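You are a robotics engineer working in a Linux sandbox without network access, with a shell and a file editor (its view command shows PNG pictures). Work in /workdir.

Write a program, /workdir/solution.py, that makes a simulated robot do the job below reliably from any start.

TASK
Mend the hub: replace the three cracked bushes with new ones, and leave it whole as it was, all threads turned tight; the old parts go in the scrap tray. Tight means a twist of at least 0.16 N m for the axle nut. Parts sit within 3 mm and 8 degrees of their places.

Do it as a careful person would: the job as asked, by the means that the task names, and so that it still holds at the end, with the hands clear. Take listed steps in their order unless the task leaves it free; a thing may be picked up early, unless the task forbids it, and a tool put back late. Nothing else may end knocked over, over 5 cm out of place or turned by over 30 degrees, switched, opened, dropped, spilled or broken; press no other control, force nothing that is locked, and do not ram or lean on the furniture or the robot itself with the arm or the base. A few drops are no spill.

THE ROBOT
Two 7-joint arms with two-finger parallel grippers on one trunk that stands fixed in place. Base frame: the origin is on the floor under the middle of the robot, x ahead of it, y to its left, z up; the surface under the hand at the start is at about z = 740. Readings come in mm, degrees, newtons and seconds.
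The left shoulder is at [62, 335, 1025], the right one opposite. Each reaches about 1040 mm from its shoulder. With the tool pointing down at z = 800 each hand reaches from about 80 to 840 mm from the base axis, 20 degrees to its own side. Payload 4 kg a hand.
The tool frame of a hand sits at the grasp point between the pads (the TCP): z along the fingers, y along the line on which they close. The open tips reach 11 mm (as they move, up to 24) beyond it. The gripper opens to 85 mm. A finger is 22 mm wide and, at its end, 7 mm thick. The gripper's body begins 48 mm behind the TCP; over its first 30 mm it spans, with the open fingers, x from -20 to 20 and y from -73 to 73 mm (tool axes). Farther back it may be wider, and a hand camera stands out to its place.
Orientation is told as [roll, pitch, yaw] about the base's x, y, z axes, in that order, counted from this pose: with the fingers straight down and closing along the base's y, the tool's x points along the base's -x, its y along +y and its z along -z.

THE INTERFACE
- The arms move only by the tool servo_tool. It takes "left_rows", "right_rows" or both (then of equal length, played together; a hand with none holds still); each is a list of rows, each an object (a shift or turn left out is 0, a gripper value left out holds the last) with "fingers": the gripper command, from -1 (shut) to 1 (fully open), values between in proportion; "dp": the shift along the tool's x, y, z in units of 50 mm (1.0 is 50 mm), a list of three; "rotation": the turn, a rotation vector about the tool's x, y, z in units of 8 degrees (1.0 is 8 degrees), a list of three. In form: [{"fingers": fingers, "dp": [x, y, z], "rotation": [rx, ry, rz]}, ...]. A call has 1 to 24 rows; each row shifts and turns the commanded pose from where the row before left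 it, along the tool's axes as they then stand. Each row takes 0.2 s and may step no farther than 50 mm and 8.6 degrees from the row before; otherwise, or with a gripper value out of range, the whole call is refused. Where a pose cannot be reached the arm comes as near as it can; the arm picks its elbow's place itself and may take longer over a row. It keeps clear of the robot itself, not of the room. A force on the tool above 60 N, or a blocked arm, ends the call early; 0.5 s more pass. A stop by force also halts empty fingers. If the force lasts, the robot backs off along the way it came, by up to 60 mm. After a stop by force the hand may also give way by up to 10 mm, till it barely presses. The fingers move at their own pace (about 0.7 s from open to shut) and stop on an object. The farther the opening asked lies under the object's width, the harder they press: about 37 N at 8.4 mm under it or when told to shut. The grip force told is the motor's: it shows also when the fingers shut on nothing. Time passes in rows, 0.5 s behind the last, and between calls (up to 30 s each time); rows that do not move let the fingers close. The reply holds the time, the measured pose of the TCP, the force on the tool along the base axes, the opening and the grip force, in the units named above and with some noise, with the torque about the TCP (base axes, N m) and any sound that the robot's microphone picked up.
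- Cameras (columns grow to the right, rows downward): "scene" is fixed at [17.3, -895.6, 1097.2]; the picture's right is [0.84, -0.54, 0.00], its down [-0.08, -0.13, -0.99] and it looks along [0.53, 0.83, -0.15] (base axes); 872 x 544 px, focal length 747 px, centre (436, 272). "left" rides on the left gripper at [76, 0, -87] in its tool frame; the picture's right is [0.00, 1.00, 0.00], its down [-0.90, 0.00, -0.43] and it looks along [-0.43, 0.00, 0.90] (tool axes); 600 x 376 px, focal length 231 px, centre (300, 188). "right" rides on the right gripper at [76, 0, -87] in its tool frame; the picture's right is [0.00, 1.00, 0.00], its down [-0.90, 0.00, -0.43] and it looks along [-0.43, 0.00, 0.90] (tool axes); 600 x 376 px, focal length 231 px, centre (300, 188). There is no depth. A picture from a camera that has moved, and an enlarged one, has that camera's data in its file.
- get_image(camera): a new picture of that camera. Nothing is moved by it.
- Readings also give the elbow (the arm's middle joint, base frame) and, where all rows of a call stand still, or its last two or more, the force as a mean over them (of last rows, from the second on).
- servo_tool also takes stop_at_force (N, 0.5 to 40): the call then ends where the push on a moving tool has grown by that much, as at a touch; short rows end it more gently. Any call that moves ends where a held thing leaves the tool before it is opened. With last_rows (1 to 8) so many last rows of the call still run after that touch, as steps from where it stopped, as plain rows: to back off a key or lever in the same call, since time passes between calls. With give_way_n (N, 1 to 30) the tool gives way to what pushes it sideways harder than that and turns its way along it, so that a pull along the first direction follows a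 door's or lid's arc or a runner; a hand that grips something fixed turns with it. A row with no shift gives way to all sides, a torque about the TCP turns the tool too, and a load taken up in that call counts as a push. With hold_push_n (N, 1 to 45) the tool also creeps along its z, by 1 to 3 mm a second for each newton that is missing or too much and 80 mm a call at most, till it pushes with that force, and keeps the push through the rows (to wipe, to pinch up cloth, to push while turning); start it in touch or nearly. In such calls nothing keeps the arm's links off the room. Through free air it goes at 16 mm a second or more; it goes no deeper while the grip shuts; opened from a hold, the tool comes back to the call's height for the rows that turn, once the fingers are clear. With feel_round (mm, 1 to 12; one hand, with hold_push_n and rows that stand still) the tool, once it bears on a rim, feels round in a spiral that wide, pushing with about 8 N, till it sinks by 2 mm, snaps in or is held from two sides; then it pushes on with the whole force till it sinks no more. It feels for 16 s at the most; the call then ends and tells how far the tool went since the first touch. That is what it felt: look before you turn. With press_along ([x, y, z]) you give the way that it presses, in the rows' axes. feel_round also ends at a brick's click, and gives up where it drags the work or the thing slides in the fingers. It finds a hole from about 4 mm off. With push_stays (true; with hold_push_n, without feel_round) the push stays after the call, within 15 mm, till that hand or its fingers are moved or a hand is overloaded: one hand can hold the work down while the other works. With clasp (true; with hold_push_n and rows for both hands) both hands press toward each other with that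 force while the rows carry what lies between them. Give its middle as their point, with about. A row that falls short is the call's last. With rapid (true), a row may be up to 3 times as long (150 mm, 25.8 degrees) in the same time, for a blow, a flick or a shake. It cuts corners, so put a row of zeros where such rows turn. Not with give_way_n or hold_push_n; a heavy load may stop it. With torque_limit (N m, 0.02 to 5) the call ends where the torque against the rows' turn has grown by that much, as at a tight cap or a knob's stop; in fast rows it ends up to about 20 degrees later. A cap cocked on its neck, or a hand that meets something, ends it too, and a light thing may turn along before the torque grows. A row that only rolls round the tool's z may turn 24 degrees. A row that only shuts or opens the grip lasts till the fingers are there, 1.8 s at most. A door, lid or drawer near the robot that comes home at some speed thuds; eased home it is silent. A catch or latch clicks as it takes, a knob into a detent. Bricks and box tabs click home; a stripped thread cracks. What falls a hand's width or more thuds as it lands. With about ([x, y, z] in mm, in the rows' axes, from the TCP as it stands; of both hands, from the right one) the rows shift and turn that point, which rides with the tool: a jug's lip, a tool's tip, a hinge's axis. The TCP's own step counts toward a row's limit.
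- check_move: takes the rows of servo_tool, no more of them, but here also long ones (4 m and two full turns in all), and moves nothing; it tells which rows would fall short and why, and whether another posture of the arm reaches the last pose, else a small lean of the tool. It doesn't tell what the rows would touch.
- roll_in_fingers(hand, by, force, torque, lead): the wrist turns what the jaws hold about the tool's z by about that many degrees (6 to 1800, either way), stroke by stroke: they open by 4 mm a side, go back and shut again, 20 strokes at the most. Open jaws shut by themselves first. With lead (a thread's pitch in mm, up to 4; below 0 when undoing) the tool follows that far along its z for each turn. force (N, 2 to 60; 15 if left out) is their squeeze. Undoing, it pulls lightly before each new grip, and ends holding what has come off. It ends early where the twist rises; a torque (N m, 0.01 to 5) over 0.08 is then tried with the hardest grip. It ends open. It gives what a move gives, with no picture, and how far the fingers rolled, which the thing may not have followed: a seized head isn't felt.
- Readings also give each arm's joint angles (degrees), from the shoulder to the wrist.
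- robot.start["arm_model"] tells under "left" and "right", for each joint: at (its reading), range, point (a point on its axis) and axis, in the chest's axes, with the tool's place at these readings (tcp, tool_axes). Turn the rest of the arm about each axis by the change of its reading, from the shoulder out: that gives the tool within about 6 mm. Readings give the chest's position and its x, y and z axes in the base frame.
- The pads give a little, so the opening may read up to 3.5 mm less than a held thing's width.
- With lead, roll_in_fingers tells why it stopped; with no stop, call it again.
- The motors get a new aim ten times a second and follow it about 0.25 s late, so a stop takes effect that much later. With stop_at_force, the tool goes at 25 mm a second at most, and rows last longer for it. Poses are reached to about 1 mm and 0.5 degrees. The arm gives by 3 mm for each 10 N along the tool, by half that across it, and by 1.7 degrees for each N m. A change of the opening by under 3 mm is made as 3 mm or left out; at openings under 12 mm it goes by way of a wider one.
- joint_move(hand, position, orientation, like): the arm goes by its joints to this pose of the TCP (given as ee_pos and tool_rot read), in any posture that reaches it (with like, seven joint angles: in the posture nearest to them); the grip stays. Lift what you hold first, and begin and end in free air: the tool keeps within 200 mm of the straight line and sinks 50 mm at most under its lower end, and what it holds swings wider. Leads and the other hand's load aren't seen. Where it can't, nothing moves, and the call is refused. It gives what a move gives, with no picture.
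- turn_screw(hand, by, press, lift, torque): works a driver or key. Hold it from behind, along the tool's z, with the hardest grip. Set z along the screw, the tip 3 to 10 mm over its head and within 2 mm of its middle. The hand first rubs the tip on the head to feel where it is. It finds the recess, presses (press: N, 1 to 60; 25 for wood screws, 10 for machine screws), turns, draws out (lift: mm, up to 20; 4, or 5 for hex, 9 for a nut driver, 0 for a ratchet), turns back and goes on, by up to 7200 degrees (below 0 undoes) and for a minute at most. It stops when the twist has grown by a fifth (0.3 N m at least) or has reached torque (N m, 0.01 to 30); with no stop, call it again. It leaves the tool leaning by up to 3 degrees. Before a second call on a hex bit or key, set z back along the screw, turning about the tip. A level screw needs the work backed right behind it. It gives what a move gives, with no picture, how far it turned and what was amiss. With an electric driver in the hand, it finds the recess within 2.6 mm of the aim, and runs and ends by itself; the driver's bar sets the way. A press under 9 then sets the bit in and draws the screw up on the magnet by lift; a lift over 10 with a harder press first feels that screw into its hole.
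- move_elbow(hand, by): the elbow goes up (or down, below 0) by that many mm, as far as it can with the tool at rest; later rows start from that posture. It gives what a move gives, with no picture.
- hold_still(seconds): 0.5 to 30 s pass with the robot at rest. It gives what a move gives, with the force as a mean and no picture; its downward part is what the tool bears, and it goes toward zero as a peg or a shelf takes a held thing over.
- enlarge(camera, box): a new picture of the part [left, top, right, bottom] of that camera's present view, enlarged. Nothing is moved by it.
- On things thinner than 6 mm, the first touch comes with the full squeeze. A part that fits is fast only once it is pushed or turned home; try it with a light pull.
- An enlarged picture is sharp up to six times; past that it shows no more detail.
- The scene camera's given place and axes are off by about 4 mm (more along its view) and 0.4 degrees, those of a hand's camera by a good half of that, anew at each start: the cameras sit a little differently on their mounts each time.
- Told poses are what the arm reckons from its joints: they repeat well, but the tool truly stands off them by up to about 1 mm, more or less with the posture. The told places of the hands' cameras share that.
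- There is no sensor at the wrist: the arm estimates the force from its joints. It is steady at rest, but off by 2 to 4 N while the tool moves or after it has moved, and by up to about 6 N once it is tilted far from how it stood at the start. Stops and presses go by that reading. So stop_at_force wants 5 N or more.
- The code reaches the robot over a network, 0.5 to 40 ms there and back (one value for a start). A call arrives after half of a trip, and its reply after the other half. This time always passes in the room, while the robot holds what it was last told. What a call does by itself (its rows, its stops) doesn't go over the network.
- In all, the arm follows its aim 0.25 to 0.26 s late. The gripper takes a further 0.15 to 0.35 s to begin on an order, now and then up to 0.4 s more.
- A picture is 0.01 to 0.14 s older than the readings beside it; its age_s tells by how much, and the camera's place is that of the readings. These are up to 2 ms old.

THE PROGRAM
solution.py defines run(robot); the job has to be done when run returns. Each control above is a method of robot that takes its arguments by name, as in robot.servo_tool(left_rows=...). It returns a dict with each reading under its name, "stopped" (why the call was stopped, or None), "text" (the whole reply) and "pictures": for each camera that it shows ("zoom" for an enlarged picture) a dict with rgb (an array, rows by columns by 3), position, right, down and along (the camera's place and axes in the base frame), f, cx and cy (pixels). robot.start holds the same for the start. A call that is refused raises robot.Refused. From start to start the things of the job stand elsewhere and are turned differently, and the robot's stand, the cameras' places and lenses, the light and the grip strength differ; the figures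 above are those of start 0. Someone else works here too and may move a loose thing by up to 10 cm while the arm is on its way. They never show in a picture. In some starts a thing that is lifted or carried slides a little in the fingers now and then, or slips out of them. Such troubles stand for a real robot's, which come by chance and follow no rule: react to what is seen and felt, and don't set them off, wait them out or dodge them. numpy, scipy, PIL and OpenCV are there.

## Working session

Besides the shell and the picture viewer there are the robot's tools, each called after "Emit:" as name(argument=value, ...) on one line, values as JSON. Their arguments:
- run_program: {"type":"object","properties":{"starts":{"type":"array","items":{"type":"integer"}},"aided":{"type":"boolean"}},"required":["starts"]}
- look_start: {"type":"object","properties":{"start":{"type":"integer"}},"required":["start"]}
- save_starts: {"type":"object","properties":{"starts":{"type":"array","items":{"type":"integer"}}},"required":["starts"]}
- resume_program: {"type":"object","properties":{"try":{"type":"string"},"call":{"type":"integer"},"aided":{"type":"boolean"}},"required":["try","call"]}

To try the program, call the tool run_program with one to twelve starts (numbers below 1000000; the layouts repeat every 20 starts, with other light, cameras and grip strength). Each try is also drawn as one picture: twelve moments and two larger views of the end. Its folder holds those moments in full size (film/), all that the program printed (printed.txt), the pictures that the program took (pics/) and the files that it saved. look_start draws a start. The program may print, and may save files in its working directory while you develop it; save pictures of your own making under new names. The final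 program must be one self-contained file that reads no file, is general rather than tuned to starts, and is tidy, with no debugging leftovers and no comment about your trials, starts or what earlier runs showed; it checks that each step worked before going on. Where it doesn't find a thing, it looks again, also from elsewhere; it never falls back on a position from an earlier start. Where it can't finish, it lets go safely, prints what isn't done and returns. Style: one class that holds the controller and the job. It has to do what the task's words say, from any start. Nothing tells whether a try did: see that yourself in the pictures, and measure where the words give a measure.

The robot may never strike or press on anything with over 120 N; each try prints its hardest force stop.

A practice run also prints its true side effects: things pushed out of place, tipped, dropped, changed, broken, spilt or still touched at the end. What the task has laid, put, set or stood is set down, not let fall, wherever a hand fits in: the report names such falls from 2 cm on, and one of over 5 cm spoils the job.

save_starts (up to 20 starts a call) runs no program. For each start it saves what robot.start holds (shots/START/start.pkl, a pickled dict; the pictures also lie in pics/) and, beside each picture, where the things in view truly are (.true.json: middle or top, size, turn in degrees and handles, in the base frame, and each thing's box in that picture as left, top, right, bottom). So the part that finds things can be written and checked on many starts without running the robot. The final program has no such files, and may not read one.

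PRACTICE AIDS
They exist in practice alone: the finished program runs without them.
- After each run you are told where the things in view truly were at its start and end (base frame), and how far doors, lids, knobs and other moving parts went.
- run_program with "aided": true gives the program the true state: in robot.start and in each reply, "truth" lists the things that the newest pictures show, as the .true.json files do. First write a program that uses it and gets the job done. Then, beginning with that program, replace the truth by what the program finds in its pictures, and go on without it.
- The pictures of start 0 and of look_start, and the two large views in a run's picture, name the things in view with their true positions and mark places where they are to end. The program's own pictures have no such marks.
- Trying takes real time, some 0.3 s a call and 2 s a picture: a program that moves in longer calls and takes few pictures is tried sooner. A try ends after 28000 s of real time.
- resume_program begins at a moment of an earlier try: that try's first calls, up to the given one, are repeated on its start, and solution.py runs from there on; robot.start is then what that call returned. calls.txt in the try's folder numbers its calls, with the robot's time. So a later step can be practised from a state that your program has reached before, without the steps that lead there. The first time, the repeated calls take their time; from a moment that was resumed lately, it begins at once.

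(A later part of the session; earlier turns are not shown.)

```bash
cd /workdir; sed -n 700,1100p dev/job.py
```

```text
            best = self.roomiest(poses, hand_points(shape.width + 12), thing)
            if best is not None:
                return best

    def captive(self, thing):
        """Whether a thing is on the axle or in a pocket, where it can only move up and down."""
        return thing.place[2] > HUB_TOP - 5 and apart([self.hub.place, *self.pockets], thing.place).min() < 4

    def reach_for(self, thing):
        """From hovering over a thing, bring the open fingers down around it."""
        pose = self.grasp_pose(thing)
        if pose is None:
            raise RuntimeError(f"there is no room to grasp the {thing.name}")
        self.travel(pose + HOVER * UP)
        flat = thing.shape is WASHER and not self.captive(thing)
        if self.move(pose + 6 * UP, step=5, stop_at_force=8):
            raise RuntimeError(f"the fingers met something over the {thing.name}")
        if self.move(pose - 4 * flat * UP, step=2, stop_at_force=6) and flat:
            self.move(self.aim + 1.5 * UP)

    def pick_up(self, thing):
        self.reach_for(thing)
        self.grip(0)
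        if not thing.shape.width - 3.5 < self.reading["right_width"] < 2 * thing.shape.radius + 3:
            self.grip(thing.shape.width + 12)
            raise RuntimeError(f"the fingers missed the {thing.name}")
        self.take(thing)
        self.move(self.aim + HOVER * UP, step=20)

    def take(self, thing):
        """Note that the fingers hold this thing, and how."""
        tcp, turn = self.tool()
        self.held, thing.hold = thing, (turn.T @ (thing.place - tcp) * (1, 0, 1), turn.T @ thing.turn)

    def held_pose(self):
        tcp, turn = self.tool()
        return tcp + turn @ self.held.hold[0], turn @ self.held.hold[1]

    def gauge(self):
        """Measure how the held part sits in the fingers; False if it has moved out of recognition."""
        shape, (place, turn), (tcp, axes) = self.held.shape, self.held_pose(), self.tool()
        picture = self.picture(place, 1.2 * shape.radius + 9)
        closing, fits = axes[:, 1], []
        for pitch in (0, 30, -30, 60, -60, 90):
            pivot = tcp + axes[:, 2] * (tip_reach(shape.width) - shape.depth / 2)
            found = pivot + turned(closing, pitch) @ (place - pivot), turned(closing, pitch) @ turn
            for slide, swing in ((7, 15), (0.5, 5)):
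                axis = found[1][:, 2]
                top = found[0] + axis * shape.height / 2 * np.sign((picture["position"] - found[0]) @ axis)
                ray = directions(top - picture["position"])
                found = fit(picture, shape, *found[:2], [slide * np.cross(ray, closing), 0.4 * closing, 5 * ray],
                            [swing * closing] + [3 * axis] * (shape is CARRIER), top)
            fits.append(found)
            if found[2] > 0.6:
                break
        place, turn, score = max(fits, key=lambda f: f[2])
        if score > 0.45:
            self.held.hold = axes.T @ (place - tcp), axes.T @ turn
        return score > 0.45

    def carrying(self, place, yaw):
        """The pose that holds the part at this place, as nearly upright as the hand can lean."""
        offset, turn = self.held.hold
        lean = np.degrees(np.arctan2(turn[0, 2], -turn[2, 2]))
        lean = wrapped(lean - 60) + 60 if self.held.shape.symmetry else wrapped(lean - 35, 180) + 35
        pose = np.array([0, 0, 0, yaw, np.clip(lean, -30, 55) if abs(turn[1, 2]) < 0.7 else 0])
        pose[:3] = place - tool_turn(pose) @ offset
        return pose

    def release(self, level):
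        """Let go of the held part, which then rests with its underside at this level."""
        thing, (place, turn), self.held = self.held, self.held_pose(), None
        thing.turn = self.at_rest(thing.shape, turn)
        thing.place = np.array([*place[:2], level - extent(thing.shape, thing.turn, -1)])
        self.grip(thing.shape.width + 12)
        self.move(self.aim + HOVER * UP, step=20)

    def resting_pose(self, spots, level):
        """A pose that rests the held part on the first of these spots where there is room."""
        width = self.held.shape.width
        for place in spots[:60]:
            poses = [self.carrying(place, yaw) for yaw in self.aim[3] + np.arange(-330, 331, 15)]
            lowest = (poses[0][:3] + self.outline(width) @ tool_turn(poses[0]).T)[:, 2].min()
            pose = self.roomiest([pose + (level + 0.1 - lowest) * UP for pose in poses], self.outline(width + 12))
            if pose is not None:
                return pose
        raise RuntimeError(f"there is no free spot for the {self.held.name}")

    def set_down(self, spots, level):
        """Lower the held part onto one of the spots till it touches, and let go."""
        self.travel(self.resting_pose(spots, level) + HOVER * UP)
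        leeway = 7 if self.gauge() else 25
        pose = self.resting_pose(spots, level)
        self.travel(pose + HOVER * UP)
        self.move(pose + 8 * UP, step=5, stop_at_force=8) or self.move(pose - 6 * UP, step=1.5, stop_at_force=6)
        if self.aim[2] > pose[2] + leeway:
            self.blocked.append(prism(Thing("spot", place=self.held_pose()[0]), level + 28, radius=self.held.shape.radius))
            self.move(self.aim + HOVER * UP, step=20)
            raise RuntimeError(f"something is in the way of the {self.held.name}")
        self.release(level)

    def at_rest(self, shape, turn):
        """The turn into which a part settles when it is let go."""
        if lying(turn):
            return turned(Z, heading(turn[:, 2])) @ turned(Y, 90)
        return turned(Z, heading(turn[:, 1]) - 90) @ turned(Y, 180 * (shape is NUT and turn[2, 2] < 0))

    def lay_on_board(self):
        """Set the held part down on a free spot of the board, on the side of the right arm."""
        shape, prisms = self.held.shape, self.obstacles()
        x, y = 146 - shape.radius, 266 - shape.radius
        spots = self.board.place + grid(np.arange(-x, x, 12), np.arange(-y, y, 12), [0]) @ self.board.turn.T
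        free = gaps(spots, prisms[prisms[:, 6] > BOARD_TOP]).min(1) - shape.radius
        wish = self.hub.place + self.board.turn @ ((20, -190, 0) if shape is CARRIER else (-150, -110, 0))
        order = np.argsort(apart(spots, wish) - 10 * np.minimum(free, 36))
        self.set_down(spots[order][free[order] > 8], BOARD_TOP)

    def lay_in_tray(self):
        def spots():
            prisms = self.obstacles()
            places = self.tray.place + grid((-36, 36, 0, -18, 18), (0, 22, -22), [0]) @ self.tray.turn.T
            return places[gaps(places, prisms[prisms[:, 6] > TRAY_FLOOR]).min(1) > BUSH.radius + 4]

        self.travel(self.resting_pose(spots(), TRAY_FLOOR) + 2 * HOVER * UP)
        if not self.tray_stands():
            return self.find_tray()
        self.set_down(spots(), TRAY_FLOOR)

    def seating_pose(self, seat):
        """A pose that holds the part upright on its seat, or None."""
        shape, yaws = self.held.shape, self.aim[3] + np.arange(-330, 331, 15)
        if shape is CARRIER:
            pins = (tool_turn(self.carrying(seat, 0)) @ self.held.hold[1])[:, 0]
            yaws = heading(self.pockets[0] - self.hub.place) - 45 - heading(pins) + np.arange(-720, 361, 90)
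        poses = [self.carrying(seat, yaw) for yaw in yaws]
        if abs(poses[0][4]) > 20 or lying(tool_turn(poses[0]) @ self.held.hold[1]):
            return None
        return self.roomiest(poses, hand_points(shape.width + 12) - 3 * Z)

    def insert(self, seat):
        """Bring the held part down onto its seat; False if it first needs a new grip."""
        shape = self.held.shape
        clear = (HUB_TOP if shape is BUSH else AXLE_TOP) + shape.height / 2 + 4 - seat[2]
        pose = self.seating_pose(seat)
        for nudge in ((0, 0), (0, 0), *around(1.4, 4), *around(2.6, 6, 30)):
            if pose is None:
                return False
            self.travel(pose + (clear + 10) * UP)
            pose = self.seating_pose(seat + (*nudge, 0)) if self.gauge() else None
            if pose is None:
                return False
            self.travel(pose + (clear + 3) * UP)
            self.settle(pose + clear * UP)
            self.move(pose - 4 * UP, step=1.5, stop_at_force=6)
            if self.held_pose()[0][2] > seat[2] + 3 and shape is not WASHER:
                self.play([{"dp": [0, 0, 0]}] * 2, hold_push_n=8, feel_round=3)
                self.take_stock()
            if self.held_pose()[0][2] < seat[2] + 3:
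                return True
            self.move(self.aim + (pose[2] + clear + 10 - self.aim[2]) * UP, step=10)
        return False

    def bring(self, thing, arrived, deliver, seat=None):
        """Look for a thing, pick it up and deliver it, till it is seen to have arrived."""
        for _ in range(7):
            if self.held is not thing:
                self.locate(thing, seat)
                if arrived(thing):
                    return
                self.pick_up(thing)
            deliver()
        raise RuntimeError(f"the {thing.name} doesn't get to its place")

    def put_aside(self, thing):
        self.bring(thing, lambda part: apart(part.place, self.hub.place) > 75 + part.shape.radius, self.lay_on_board)

    def scrap(self, bush):
        def arrived(_):
            if self.in_tray(bush) and not self.tray_stands():
                seen = bush.place
                self.find_tray()
                bush.place = seen
            return self.in_tray(bush)

        self.bring(bush, arrived, self.lay_in_tray)

    def mount(self, thing, seat):
        """Put a part on its seat; one that lies, or sits badly in the fingers, is first stood on a free spot."""
        def deliver():
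            if self.insert(seat):
                self.release(seat[2] - thing.shape.height / 2)
            else:
                self.lay_on_board()

        self.bring(thing, lambda part: self.captive(part) and apart(part.place, seat) < 3 and part.place[2] < seat[2] + 2.5, deliver, seat)

    # The nut

    def stroke(self, opening, rise, by, **limits):
        """Set the fingers, shift the hand upward and turn it; True if the twist ended the turn."""
        self.opening = opening
        self.aim = self.aim + rise * UP
        self.commanded = self.commanded[0] + rise * Z, self.commanded[1]
        return self.roll(by, [{"fingers": float(opening / 42.5 - 1)}, {"dp": [0, 0, float(-rise / 50)]}], **limits)

    def wind_back(self, rise, sense):
        """With open fingers, go to the nut's flats from which the longest stroke in this sense can be made."""
        limit = self.bearing(self.hub.place) - 180 - 160 * sense
        self.stroke(NUT.width + 12, rise, sense * -60 * np.floor(sense * (self.aim[3] - limit) / 60 + 1e-6))
        return limit + 320 * sense - self.aim[3]

    def undo_nut(self):
        """Turn the nut off, trying it with a light pull once it should be free."""
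        if self.held:
            return
        self.locate(self.nut)
        if not self.captive(self.nut):
            return
        self.reach_for(self.nut)
        for _ in range(12):
            by = self.wind_back(0, 1)
            lead = THREAD_PITCH * by / 360
            self.stroke(0, lead, by)
            if abs(self.reading["right_width"] - NUT.width) > 2:
                break
            self.nut.place = np.minimum(self.nut.place + Z * lead, (np.inf, np.inf, THREAD_START + 0.1))
            self.nut.turn = turned(Z, self.aim[3])
            if self.nut.place[2] > THREAD_START:
                start = self.aim
                self.take(self.nut)
                if not self.move(start + 9 * UP, step=1.5, stop_at_force=8):
                    return self.move(self.aim + 20 * UP, step=20)
                self.held = None
                self.move(start)
        self.grip(NUT.width + 12)
        raise RuntimeError("the nut doesn't come off")

    def do_up_nut(self):
        """Run the nut down with long strokes, tighten it to the torque and see that it bears on the washer."""
        self.mount(self.nut, np.array([*self.hub.place[:2], THREAD_START]))
        self.reach_for(self.nut)
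        push = 0
        for _ in range(10):
            by, push = self.wind_back(push, -1), 1
            if self.stroke(0, THREAD_PITCH * by / 360 - push, by, torque_limit=0.25):
                break
        for _ in range(3):
            self.reading = self.robot.roll_in_fingers(hand="right", by=720, lead=THREAD_PITCH, torque=NUT_TORQUE)
            tight = "torque asked" in (self.reading["stopped"] or "")
            if tight:
                break
        self.take_stock()
        self.opening, self.nut.place = self.reading["right_width"], self.seat(NUT)
        self.move(self.aim + HOVER * UP, step=20)
        self.locate(self.nut)
        down = self.captive(self.nut) and self.nut.place[2] < SEAT_HEIGHT["nut"] + 2
        if tight and not down:
            self.undo_nut()
        if not (tight and down):
            raise RuntimeError("the nut is not tight on the washer")

    # The job

    def survey(self):
        self.unfold("left", (280, 500, 1100), 90)
        self.unfold("right", (420, -150, 1090), -180)
        self.find_hub()
        self.find_tray()
        for spare, (place, turn, score) in zip(self.spares, self.sightings(self.spares[0])):
            if score > 0.65:
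                spare.place, spare.turn = place, turn

    def take_off_carrier(self):
        """The carrier tells whether the hub has crept, and its pins where the pockets are."""
        if not self.pockets:
            self.locate(self.carrier)
            self.hub.place[:2] += 0.6 * (self.carrier.place - self.hub.place)[:2]
            self.pockets = [self.seat(BUSH, at) for at in around(POCKET_CIRCLE, 4, 45 + heading(self.carrier.turn[:, 0]))]
        self.put_aside(self.carrier)

    def inspect_bushes(self):
        """Tell the three cracked bushes from the sound one by their rusty colour."""
        for yaw in (-180, -90, -270):
            pose = np.array([*self.hub.place[:2], 990, yaw, 15])
            self.travel(pose - np.pad(40 * tool_turn(pose)[:2, 0], (0, 3)), opening=85)
            picture = self.picture(self.seat(BUSH), 65)
            rust = np.array([rustiness(picture, pocket, LEVEL) for pocket in self.pockets])
            cracked = rust > rust.min() + 0.08
            if cracked.sum() == 3:
                for bush, bush.place, bush.cracked in zip(self.fitted, self.pockets, cracked):
                    bush.name = "cracked bush" if bush.cracked else "sound bush"
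                return
        raise RuntimeError("the cracked bushes can't be told from the sound one")

    def replace_bush(self, number):
        pocket = [pocket for pocket, bush in zip(self.pockets, self.fitted) if bush.cracked][number]
        self.mount(self.spares[number], pocket)

    def scrap_bush(self, number):
        self.scrap([bush for bush in self.fitted if bush.cracked][number])

    def steps(self):
        """The job as (what it is called, the method, its arguments)."""
        return [("find the things", self.survey),
                ("measure the axle", self.calibrate),
                ("undo the nut", self.undo_nut),
                *[(f"lay the {part.name} aside", self.put_aside, part) for part in (self.nut, self.washer, self.collar)],
                ("take the carrier off", self.take_off_carrier),
                ("inspect the bushes", self.inspect_bushes),
                *[(f"scrap cracked bush {k + 1}", self.scrap_bush, k) for k in range(3)],
                *[(f"fit new bush {k + 1}", self.replace_bush, k) for k in range(3)],
                *[(f"put the {part.name} back", self.put_back, part) for part in (self.carrier, self.collar, self.washer)],
                ("tighten the nut", self.do_up_nut),
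                *[(f"see cracked bush {k + 1} in the tray", self.scrap_bush, k) for k in range(3)]]

    def put_back(self, part):
        self.mount(part, self.seat(part.shape))

    def recover(self):
        """After trouble, go on from where the hand is; an arm that fell short is first brought into a fresh posture."""
        self.take_stock()
        if self.cramped:
            self.cramped = False
            high = self.within_reach(self.aim + max(1010 - self.aim[2], 0) * UP)
            with suppress(RuntimeError):
                self.move(self.within_reach(self.aim + HOVER * UP), high)
            self.unfold("right", (420, -150, 1090), -180)

    def attempt(self, name, action, *arguments):
        """Carry out a step, beginning anew after trouble; True once it has worked."""
        for again in range(6):
            try:
                if again:
                    self.recover()
                action(*arguments)
                return True
            except (RuntimeError, self.robot.Refused) as trouble:
                print(f"Trying to {name}: {trouble}")
        return False

    def run(self):
        steps = self.steps()
        while steps and self.attempt(*steps[0]):
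            steps.pop(0)
        if self.held and not self.attempt("let go", self.lay_on_board):
            print(f"The {self.held.name} is still in the fingers.")
        self.attempt("withdraw", self.overlook)
        print("Not done: " + "; ".join(step[0] for step in steps) if steps else "The hub is mended.")


def run(robot):
    HubRepair(robot).run()
```

```bash
cd /workdir/dev; ls; cat mk.sh; echo ----; cat tail.py; echo ----; cat ed.py; echo ----; cat lay.py; echo ----; cat t5.py; echo ----; cat t6.py; echo ---; ls ../runs; nproc; free -g
```

```text
__pycache__
base.py
cfg.py
dbg.py
ed.py
eng.py
job.py
kin.py
lay.py
log.sh
meas.py
mk.sh
mont.py
ov.py
show.sh
stats.py
t1.py
t2.py
t3.py
t4.py
t5.py
t6.py
tail.py
vis0.py
#!/bin/bash
cd /workdir; cat dev/job.py dev/$1 > solution.py; python3 -m py_compile solution.py && wc -l solution.py
----


# ---- development harness
import pickle, time, sys, os
from types import SimpleNamespace
from PIL import Image as _Image
CFG = dict(stop=None, resume=None, skip=0)
exec(open('/workdir/dev/cfg.py').read())
_fit = fit
_out = open('dev.txt', 'w'); _print = print
def print(*a):
    _print(*a, file=_out); _out.flush()
    if str(a[0]).startswith(('Try', 'end', 'Not', 'The')): _print(*a, '#', LAST.get('n'))
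LAST = {}
def _r(v, n=1): return np.round(np.asarray(v, float), n).tolist()
def fit(picture, shape, place, turn, *a):
    out = _fit(picture, shape, place, turn, *a)
    if sys._getframe(1).f_code.co_name != 'spot':
        tr = [t for t in picture.get('truth', []) if shape.name in t['name'] and 'centre' in t]
        note = ''
        if tr:
            t = min(tr, key=lambda t: np.linalg.norm(out[0] - t['centre']))
            note = f"| true-err {_r(out[0] - t['centre'])} tyaw {t['yaw']} ttilt {t['tilt']}"
        print(f"    fit#{picture.get('n')} {sys._getframe(1).f_code.co_name} {shape.name} {_r(out[0])} d {_r(out[0] - place)} yaw {heading(out[1][:, 1]) - 90:.1f} tilt {tilt(out[1]):.1f} score {out[2]:.2f} {note}")
        LAST.setdefault('fits', []).append((picture.get('n'), sys._getframe(1).f_code.co_name, shape.name, out, picture['position']))
    return out
_spot = spot
def spot(picture, shape, supports, count):
    out = _spot(picture, shape, supports, count)
    print(f"    spot#{picture.get('n')} {shape.name}", [(_r(p, 0), round(tilt(t)), round(float(s), 2), round(float(rustiness(picture, p, t)), 2)) for p, t, s in out if s > 0.3])
    return out
class _Tap:
    def __init__(s, robot): s._r = robot; s.start = robot.start; s.Refused = robot.Refused; s.n = 0; s.rep = None; s.log = open('trace.txt', 'w')
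    def __getattr__(s, name):
        f = getattr(s._r, name)
        def call(**kw):
            rep = f(**kw); s.n += 1; s.rep = rep; LAST['n'] = s.n
            if 'right_ee_pos' in rep:
                s.log.write(f"{s.n} {name} {len(kw.get('right_rows', []))} {[(k, v) for k, v in kw.items() if k != 'right_rows']} t {rep['t']} p {rep['right_ee_pos']} r {rep['right_tool_rot']} F {rep['right_force']} w {rep['right_width']} J {np.round(rep['right_joint angles']).astype(int).tolist()} {(rep['stopped'] or '')[:110]} {[v for k, v in rep.items() if 'sound' in k or 'heard' in k] or ''}\n")
                s.log.flush()
            return rep
        return call
class Dev(HubRepair):
    def gauge(self):
        a = self.held.hold; out = super().gauge(); b = self.held.hold
        print(f"      hold {_r(a[0])} pitch {np.degrees(np.arctan2(a[1][0, 2], -a[1][2, 2])):.1f} -> {_r(b[0])} pitch {np.degrees(np.arctan2(b[1][0, 2], -b[1][2, 2])):.1f}")
        return out
    def picture(self, *a):
        p = super().picture(*a); t = self.robot.rep.get('truth', [])
        p['truth'] = t['things'] if isinstance(t, dict) else t; p['n'] = self.robot.n
        os.makedirs('mine', exist_ok=True); pickle.dump({**p, 'rgb': cv2.imencode('.png', p['rgb'])[1], 'tool': self.tool(), 'by': sys._getframe(1).f_code.co_name}, open(f'mine/{p["n"]}.pkl', 'wb'))
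        return p
    def move(self, *poses, **kw):
        out = super().move(*poses, **kw)
        self.robot.log.write(f"      {sys._getframe(1).f_code.co_name} goal {_r(poses[-1])} err {_r(self.tool()[0] - poses[-1][:3])} {_r(rotation_vector(self.tool()[1] @ tool_turn(poses[-1]).T))}\n")
        if out: print(f"    touch#{self.robot.n} in {sys._getframe(1).f_code.co_name} dz {self.aim[2] - poses[-1][2]:.1f} F {self.reading['right_force']}")
        return out
    def attempt(self, name, action, *args):
        k = LAST['k'] = LAST.get('k', -1) + 1
        if k < CFG['skip']: return True
        state = {a: b for a, b in self.__dict__.items() if a != 'robot'}; state.update(n=self.robot.n, k=k)
        state['reading'] = {a: b for a, b in self.reading.items() if a != 'pictures'}
        with open(f'state{k}.pkl', 'wb') as f: _Pickler(f).dump(state)
        if k == CFG['stop']:
            if 'extra' in CFG: CFG['extra'](self)
            raise _Stop
        print(f"== {k} {name} call {self.robot.n} t {self.reading['t']} real {time.time() - LAST['t0']:.0f}")
        out = super().attempt(name, action, *args)
        if k == 1: print('  mount', _r(self.mount_error, 2), 'hub', _r(self.hub.place, 2))
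        return out
class _Stop(Exception): pass
class _Pickler(pickle.Pickler):
    def persistent_id(s, o):
        if isinstance(o, Shape): return o.name.upper()
        if o is Thing: return 'Thing'
class _Unpickler(pickle.Unpickler):
    def persistent_load(s, n): return globals()[n]
def run(robot):
    LAST['t0'] = time.time()
    if CFG['resume']:
        job = Dev.__new__(Dev); job.robot = _Tap(robot)
        state = _Unpickler(open(CFG['resume'], 'rb')).load()
        job.robot.n = state.pop('n'); CFG['skip'] = state.pop('k')
        job.__dict__.update(state)
        if 'patch' in CFG: CFG['patch'](job)
    else: job = Dev(_Tap(robot))
    try: job.run()
    except _Stop: pass
    finally:
        print(f"end call {job.robot.n} t {job.reading['t']} real {time.time() - LAST['t0']:.0f}")
        pickle.dump(LAST, open('fits.pkl', 'wb'))
Thing.__reduce__ = lambda s: (Thing, (s.name,), s.__dict__)
----
"""usage: from ed import *; rep(old,new); method(name,text); save()"""
import re
P='/workdir/dev/job.py'; S=[open(P).read()]
def rep(a,b,n=1):
    assert S[0].count(a)==n,(S[0].count(a),a); S[0]=S[0].replace(a,b)
def method(name,text,indent='    '):
    m=re.search(r'^'+indent+r'def '+name+r'\(.*?(?=^'+indent+r'(def |# )|^\S|\Z)',S[0],re.S|re.M) if indent else re.search(r'^def '+name+r'\(.*?(?=^\S|\Z)',S[0],re.S|re.M)
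    assert m,name
    S[0]=S[0][:m.start()]+(text.strip('\n')+('\n\n' if indent else '\n\n\n') if text else '')+S[0][m.end():]
def func(name,text): method(name,text,'')
def save(): open(P,'w').write(S[0].rstrip('\n')+'\n')
----
import json,glob,pickle,numpy as np
def truth(i):
    T={}
    for c in ('scene','right','left'):
        for t in json.load(open(f'/workdir/shots/{i}/pics/000_{c}.true.json'))['things']:
            T[(t['name'],tuple(t.get('centre',t.get('top'))))]=t
    return list(T.values())
if __name__=='__main__':
  for i in range(20):
    T=truth(i); s=pickle.load(open(f'/workdir/shots/{i}/start.pkl','rb'))
    hub=np.array([t for t in T if t['name']=='sprocket carrier'][0]['centre'])
    tray=[t for t in T if t['name']=='scrap tray'][0]
    sp=[t for t in T if t['name']=='damper bush' and t['centre'][2]<800]
    print(i,hub[:2].astype(int),'tray',(np.array(tray['centre'])-hub)[:2].astype(int),tray['yaw'],[(*(np.array(t['centre'])-hub)[:2].astype(int).tolist(),int(t['centre'][2]),'R%d'%np.hypot(t['centre'][0]-60,t['centre'][1]+330)) for t in sp], np.round(s['right_ee_pos']),np.round(s['left_ee_pos']), s['chest position'])
----
import ov,dbg,job,pickle,glob,cv2,numpy as np
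from job import *
cases=(('027_start42',326),('023',45),('027_start44',306),('025',343),('027_start42',45),('027_start44',45),('027_start45',45))
def prof(shape):
  for run,n in cases:
    p=ov.mine(run,n); p.pop('fields',None)
    f=[x for x in pickle.load(open(glob.glob(f'/workdir/runs/{run}*/fits.pkl')[0],'rb'))['fits'] if x[0]==n]
    a,A,s=f[-1][3]; closing=p['tool'][1][:,1]
    t=[t for t in p['truth'] if 'nut' in t['name']][0]['centre']
    A0=turned(Z,heading(A[:,1])-90)
    top=a+A[:,2]*5.75; ray=directions(top-p['position']); base=top+ray*((np.array(t)+5.75*Z-top)@ray)-5.75*Z
    out=[]
    for d in range(-4,7):
        out.append(fit(p,shape,base+d*ray,A0,[0.5*np.cross(ray,closing),0.4*closing],[5*closing],base+d*ray+5.75*Z)[2])
    print(run,n,np.round(out,2),range(-4,7)[int(np.argmax(out))])
if __name__=='__main__':
  prof(NUT)
  hexa=polygon(around(10.97, 6), 5.75, 5, True)
  print(); prof(model("nut",12,11.5,[hexa[np.abs(hexa[:,1,0])<0.9],ring(6.3,5.75),ring(6.3,5.75),ring(6.3,-5.75,-1)]))
----
import ov,job,pickle,glob,sys,numpy as np,collections
from job import *
def rust2(picture,shape,place,turn):
    near=np.sign((picture["position"]-place)@turn[:,2])*shape.height
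    pts=np.concatenate([ring(0.75*shape.radius,z*near)[:,0] for z in (0.45,0.25)])
    r,g,b=np.median(sample(picture,picture['rgb'],place+pts@turn.T),0); return (r-b)/(r+b+40),(r-g)/(r+g+40),(r+g+b)/3
for g in sys.argv[1:]:
  for d in sorted(glob.glob(f'/workdir/runs/{g}*/fits.pkl')):
    run=d.split('/')[3]; D=collections.defaultdict(list)
    for n,by,name,(a,A,s),_ in pickle.load(open(d,'rb'))['fits']:
        if by!='look_at' or s<0.45: continue
        p=ov.mine(run,n); tr=[t for t in p['truth'] if name in t['name'] and np.linalg.norm(a-t['centre'])<8]
        D[tr[0]['name'].replace(' bush','').split()[-1] if tr else 'FALSE'].append(rust2(p,getattr(job,name.upper()),a,A))
    print(run,' '.join(f"{k} {np.array(v)[:,0].min():.2f}..{np.array(v)[:,0].max():.2f}" for k,v in D.items()))
---
002_start0
003_start0
004_start0
005_start0
006_start0
007_start0
008_start5
009_start0
010_start0
011_start0
012_start0
014_start15
014_start4
015_start15
016_start15
017_start15
018_start15
019_start15
020_start15
021_start15
022_start15
023_start15
024_start15
025_start15
026_start15
027_start40
027_start41
027_start42
027_start44
027_start45
027_start47
2
               total        used        free      shared  buff/cache   available
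Mem:               3           0           3           0           0           3
Swap:              0           0           0
```

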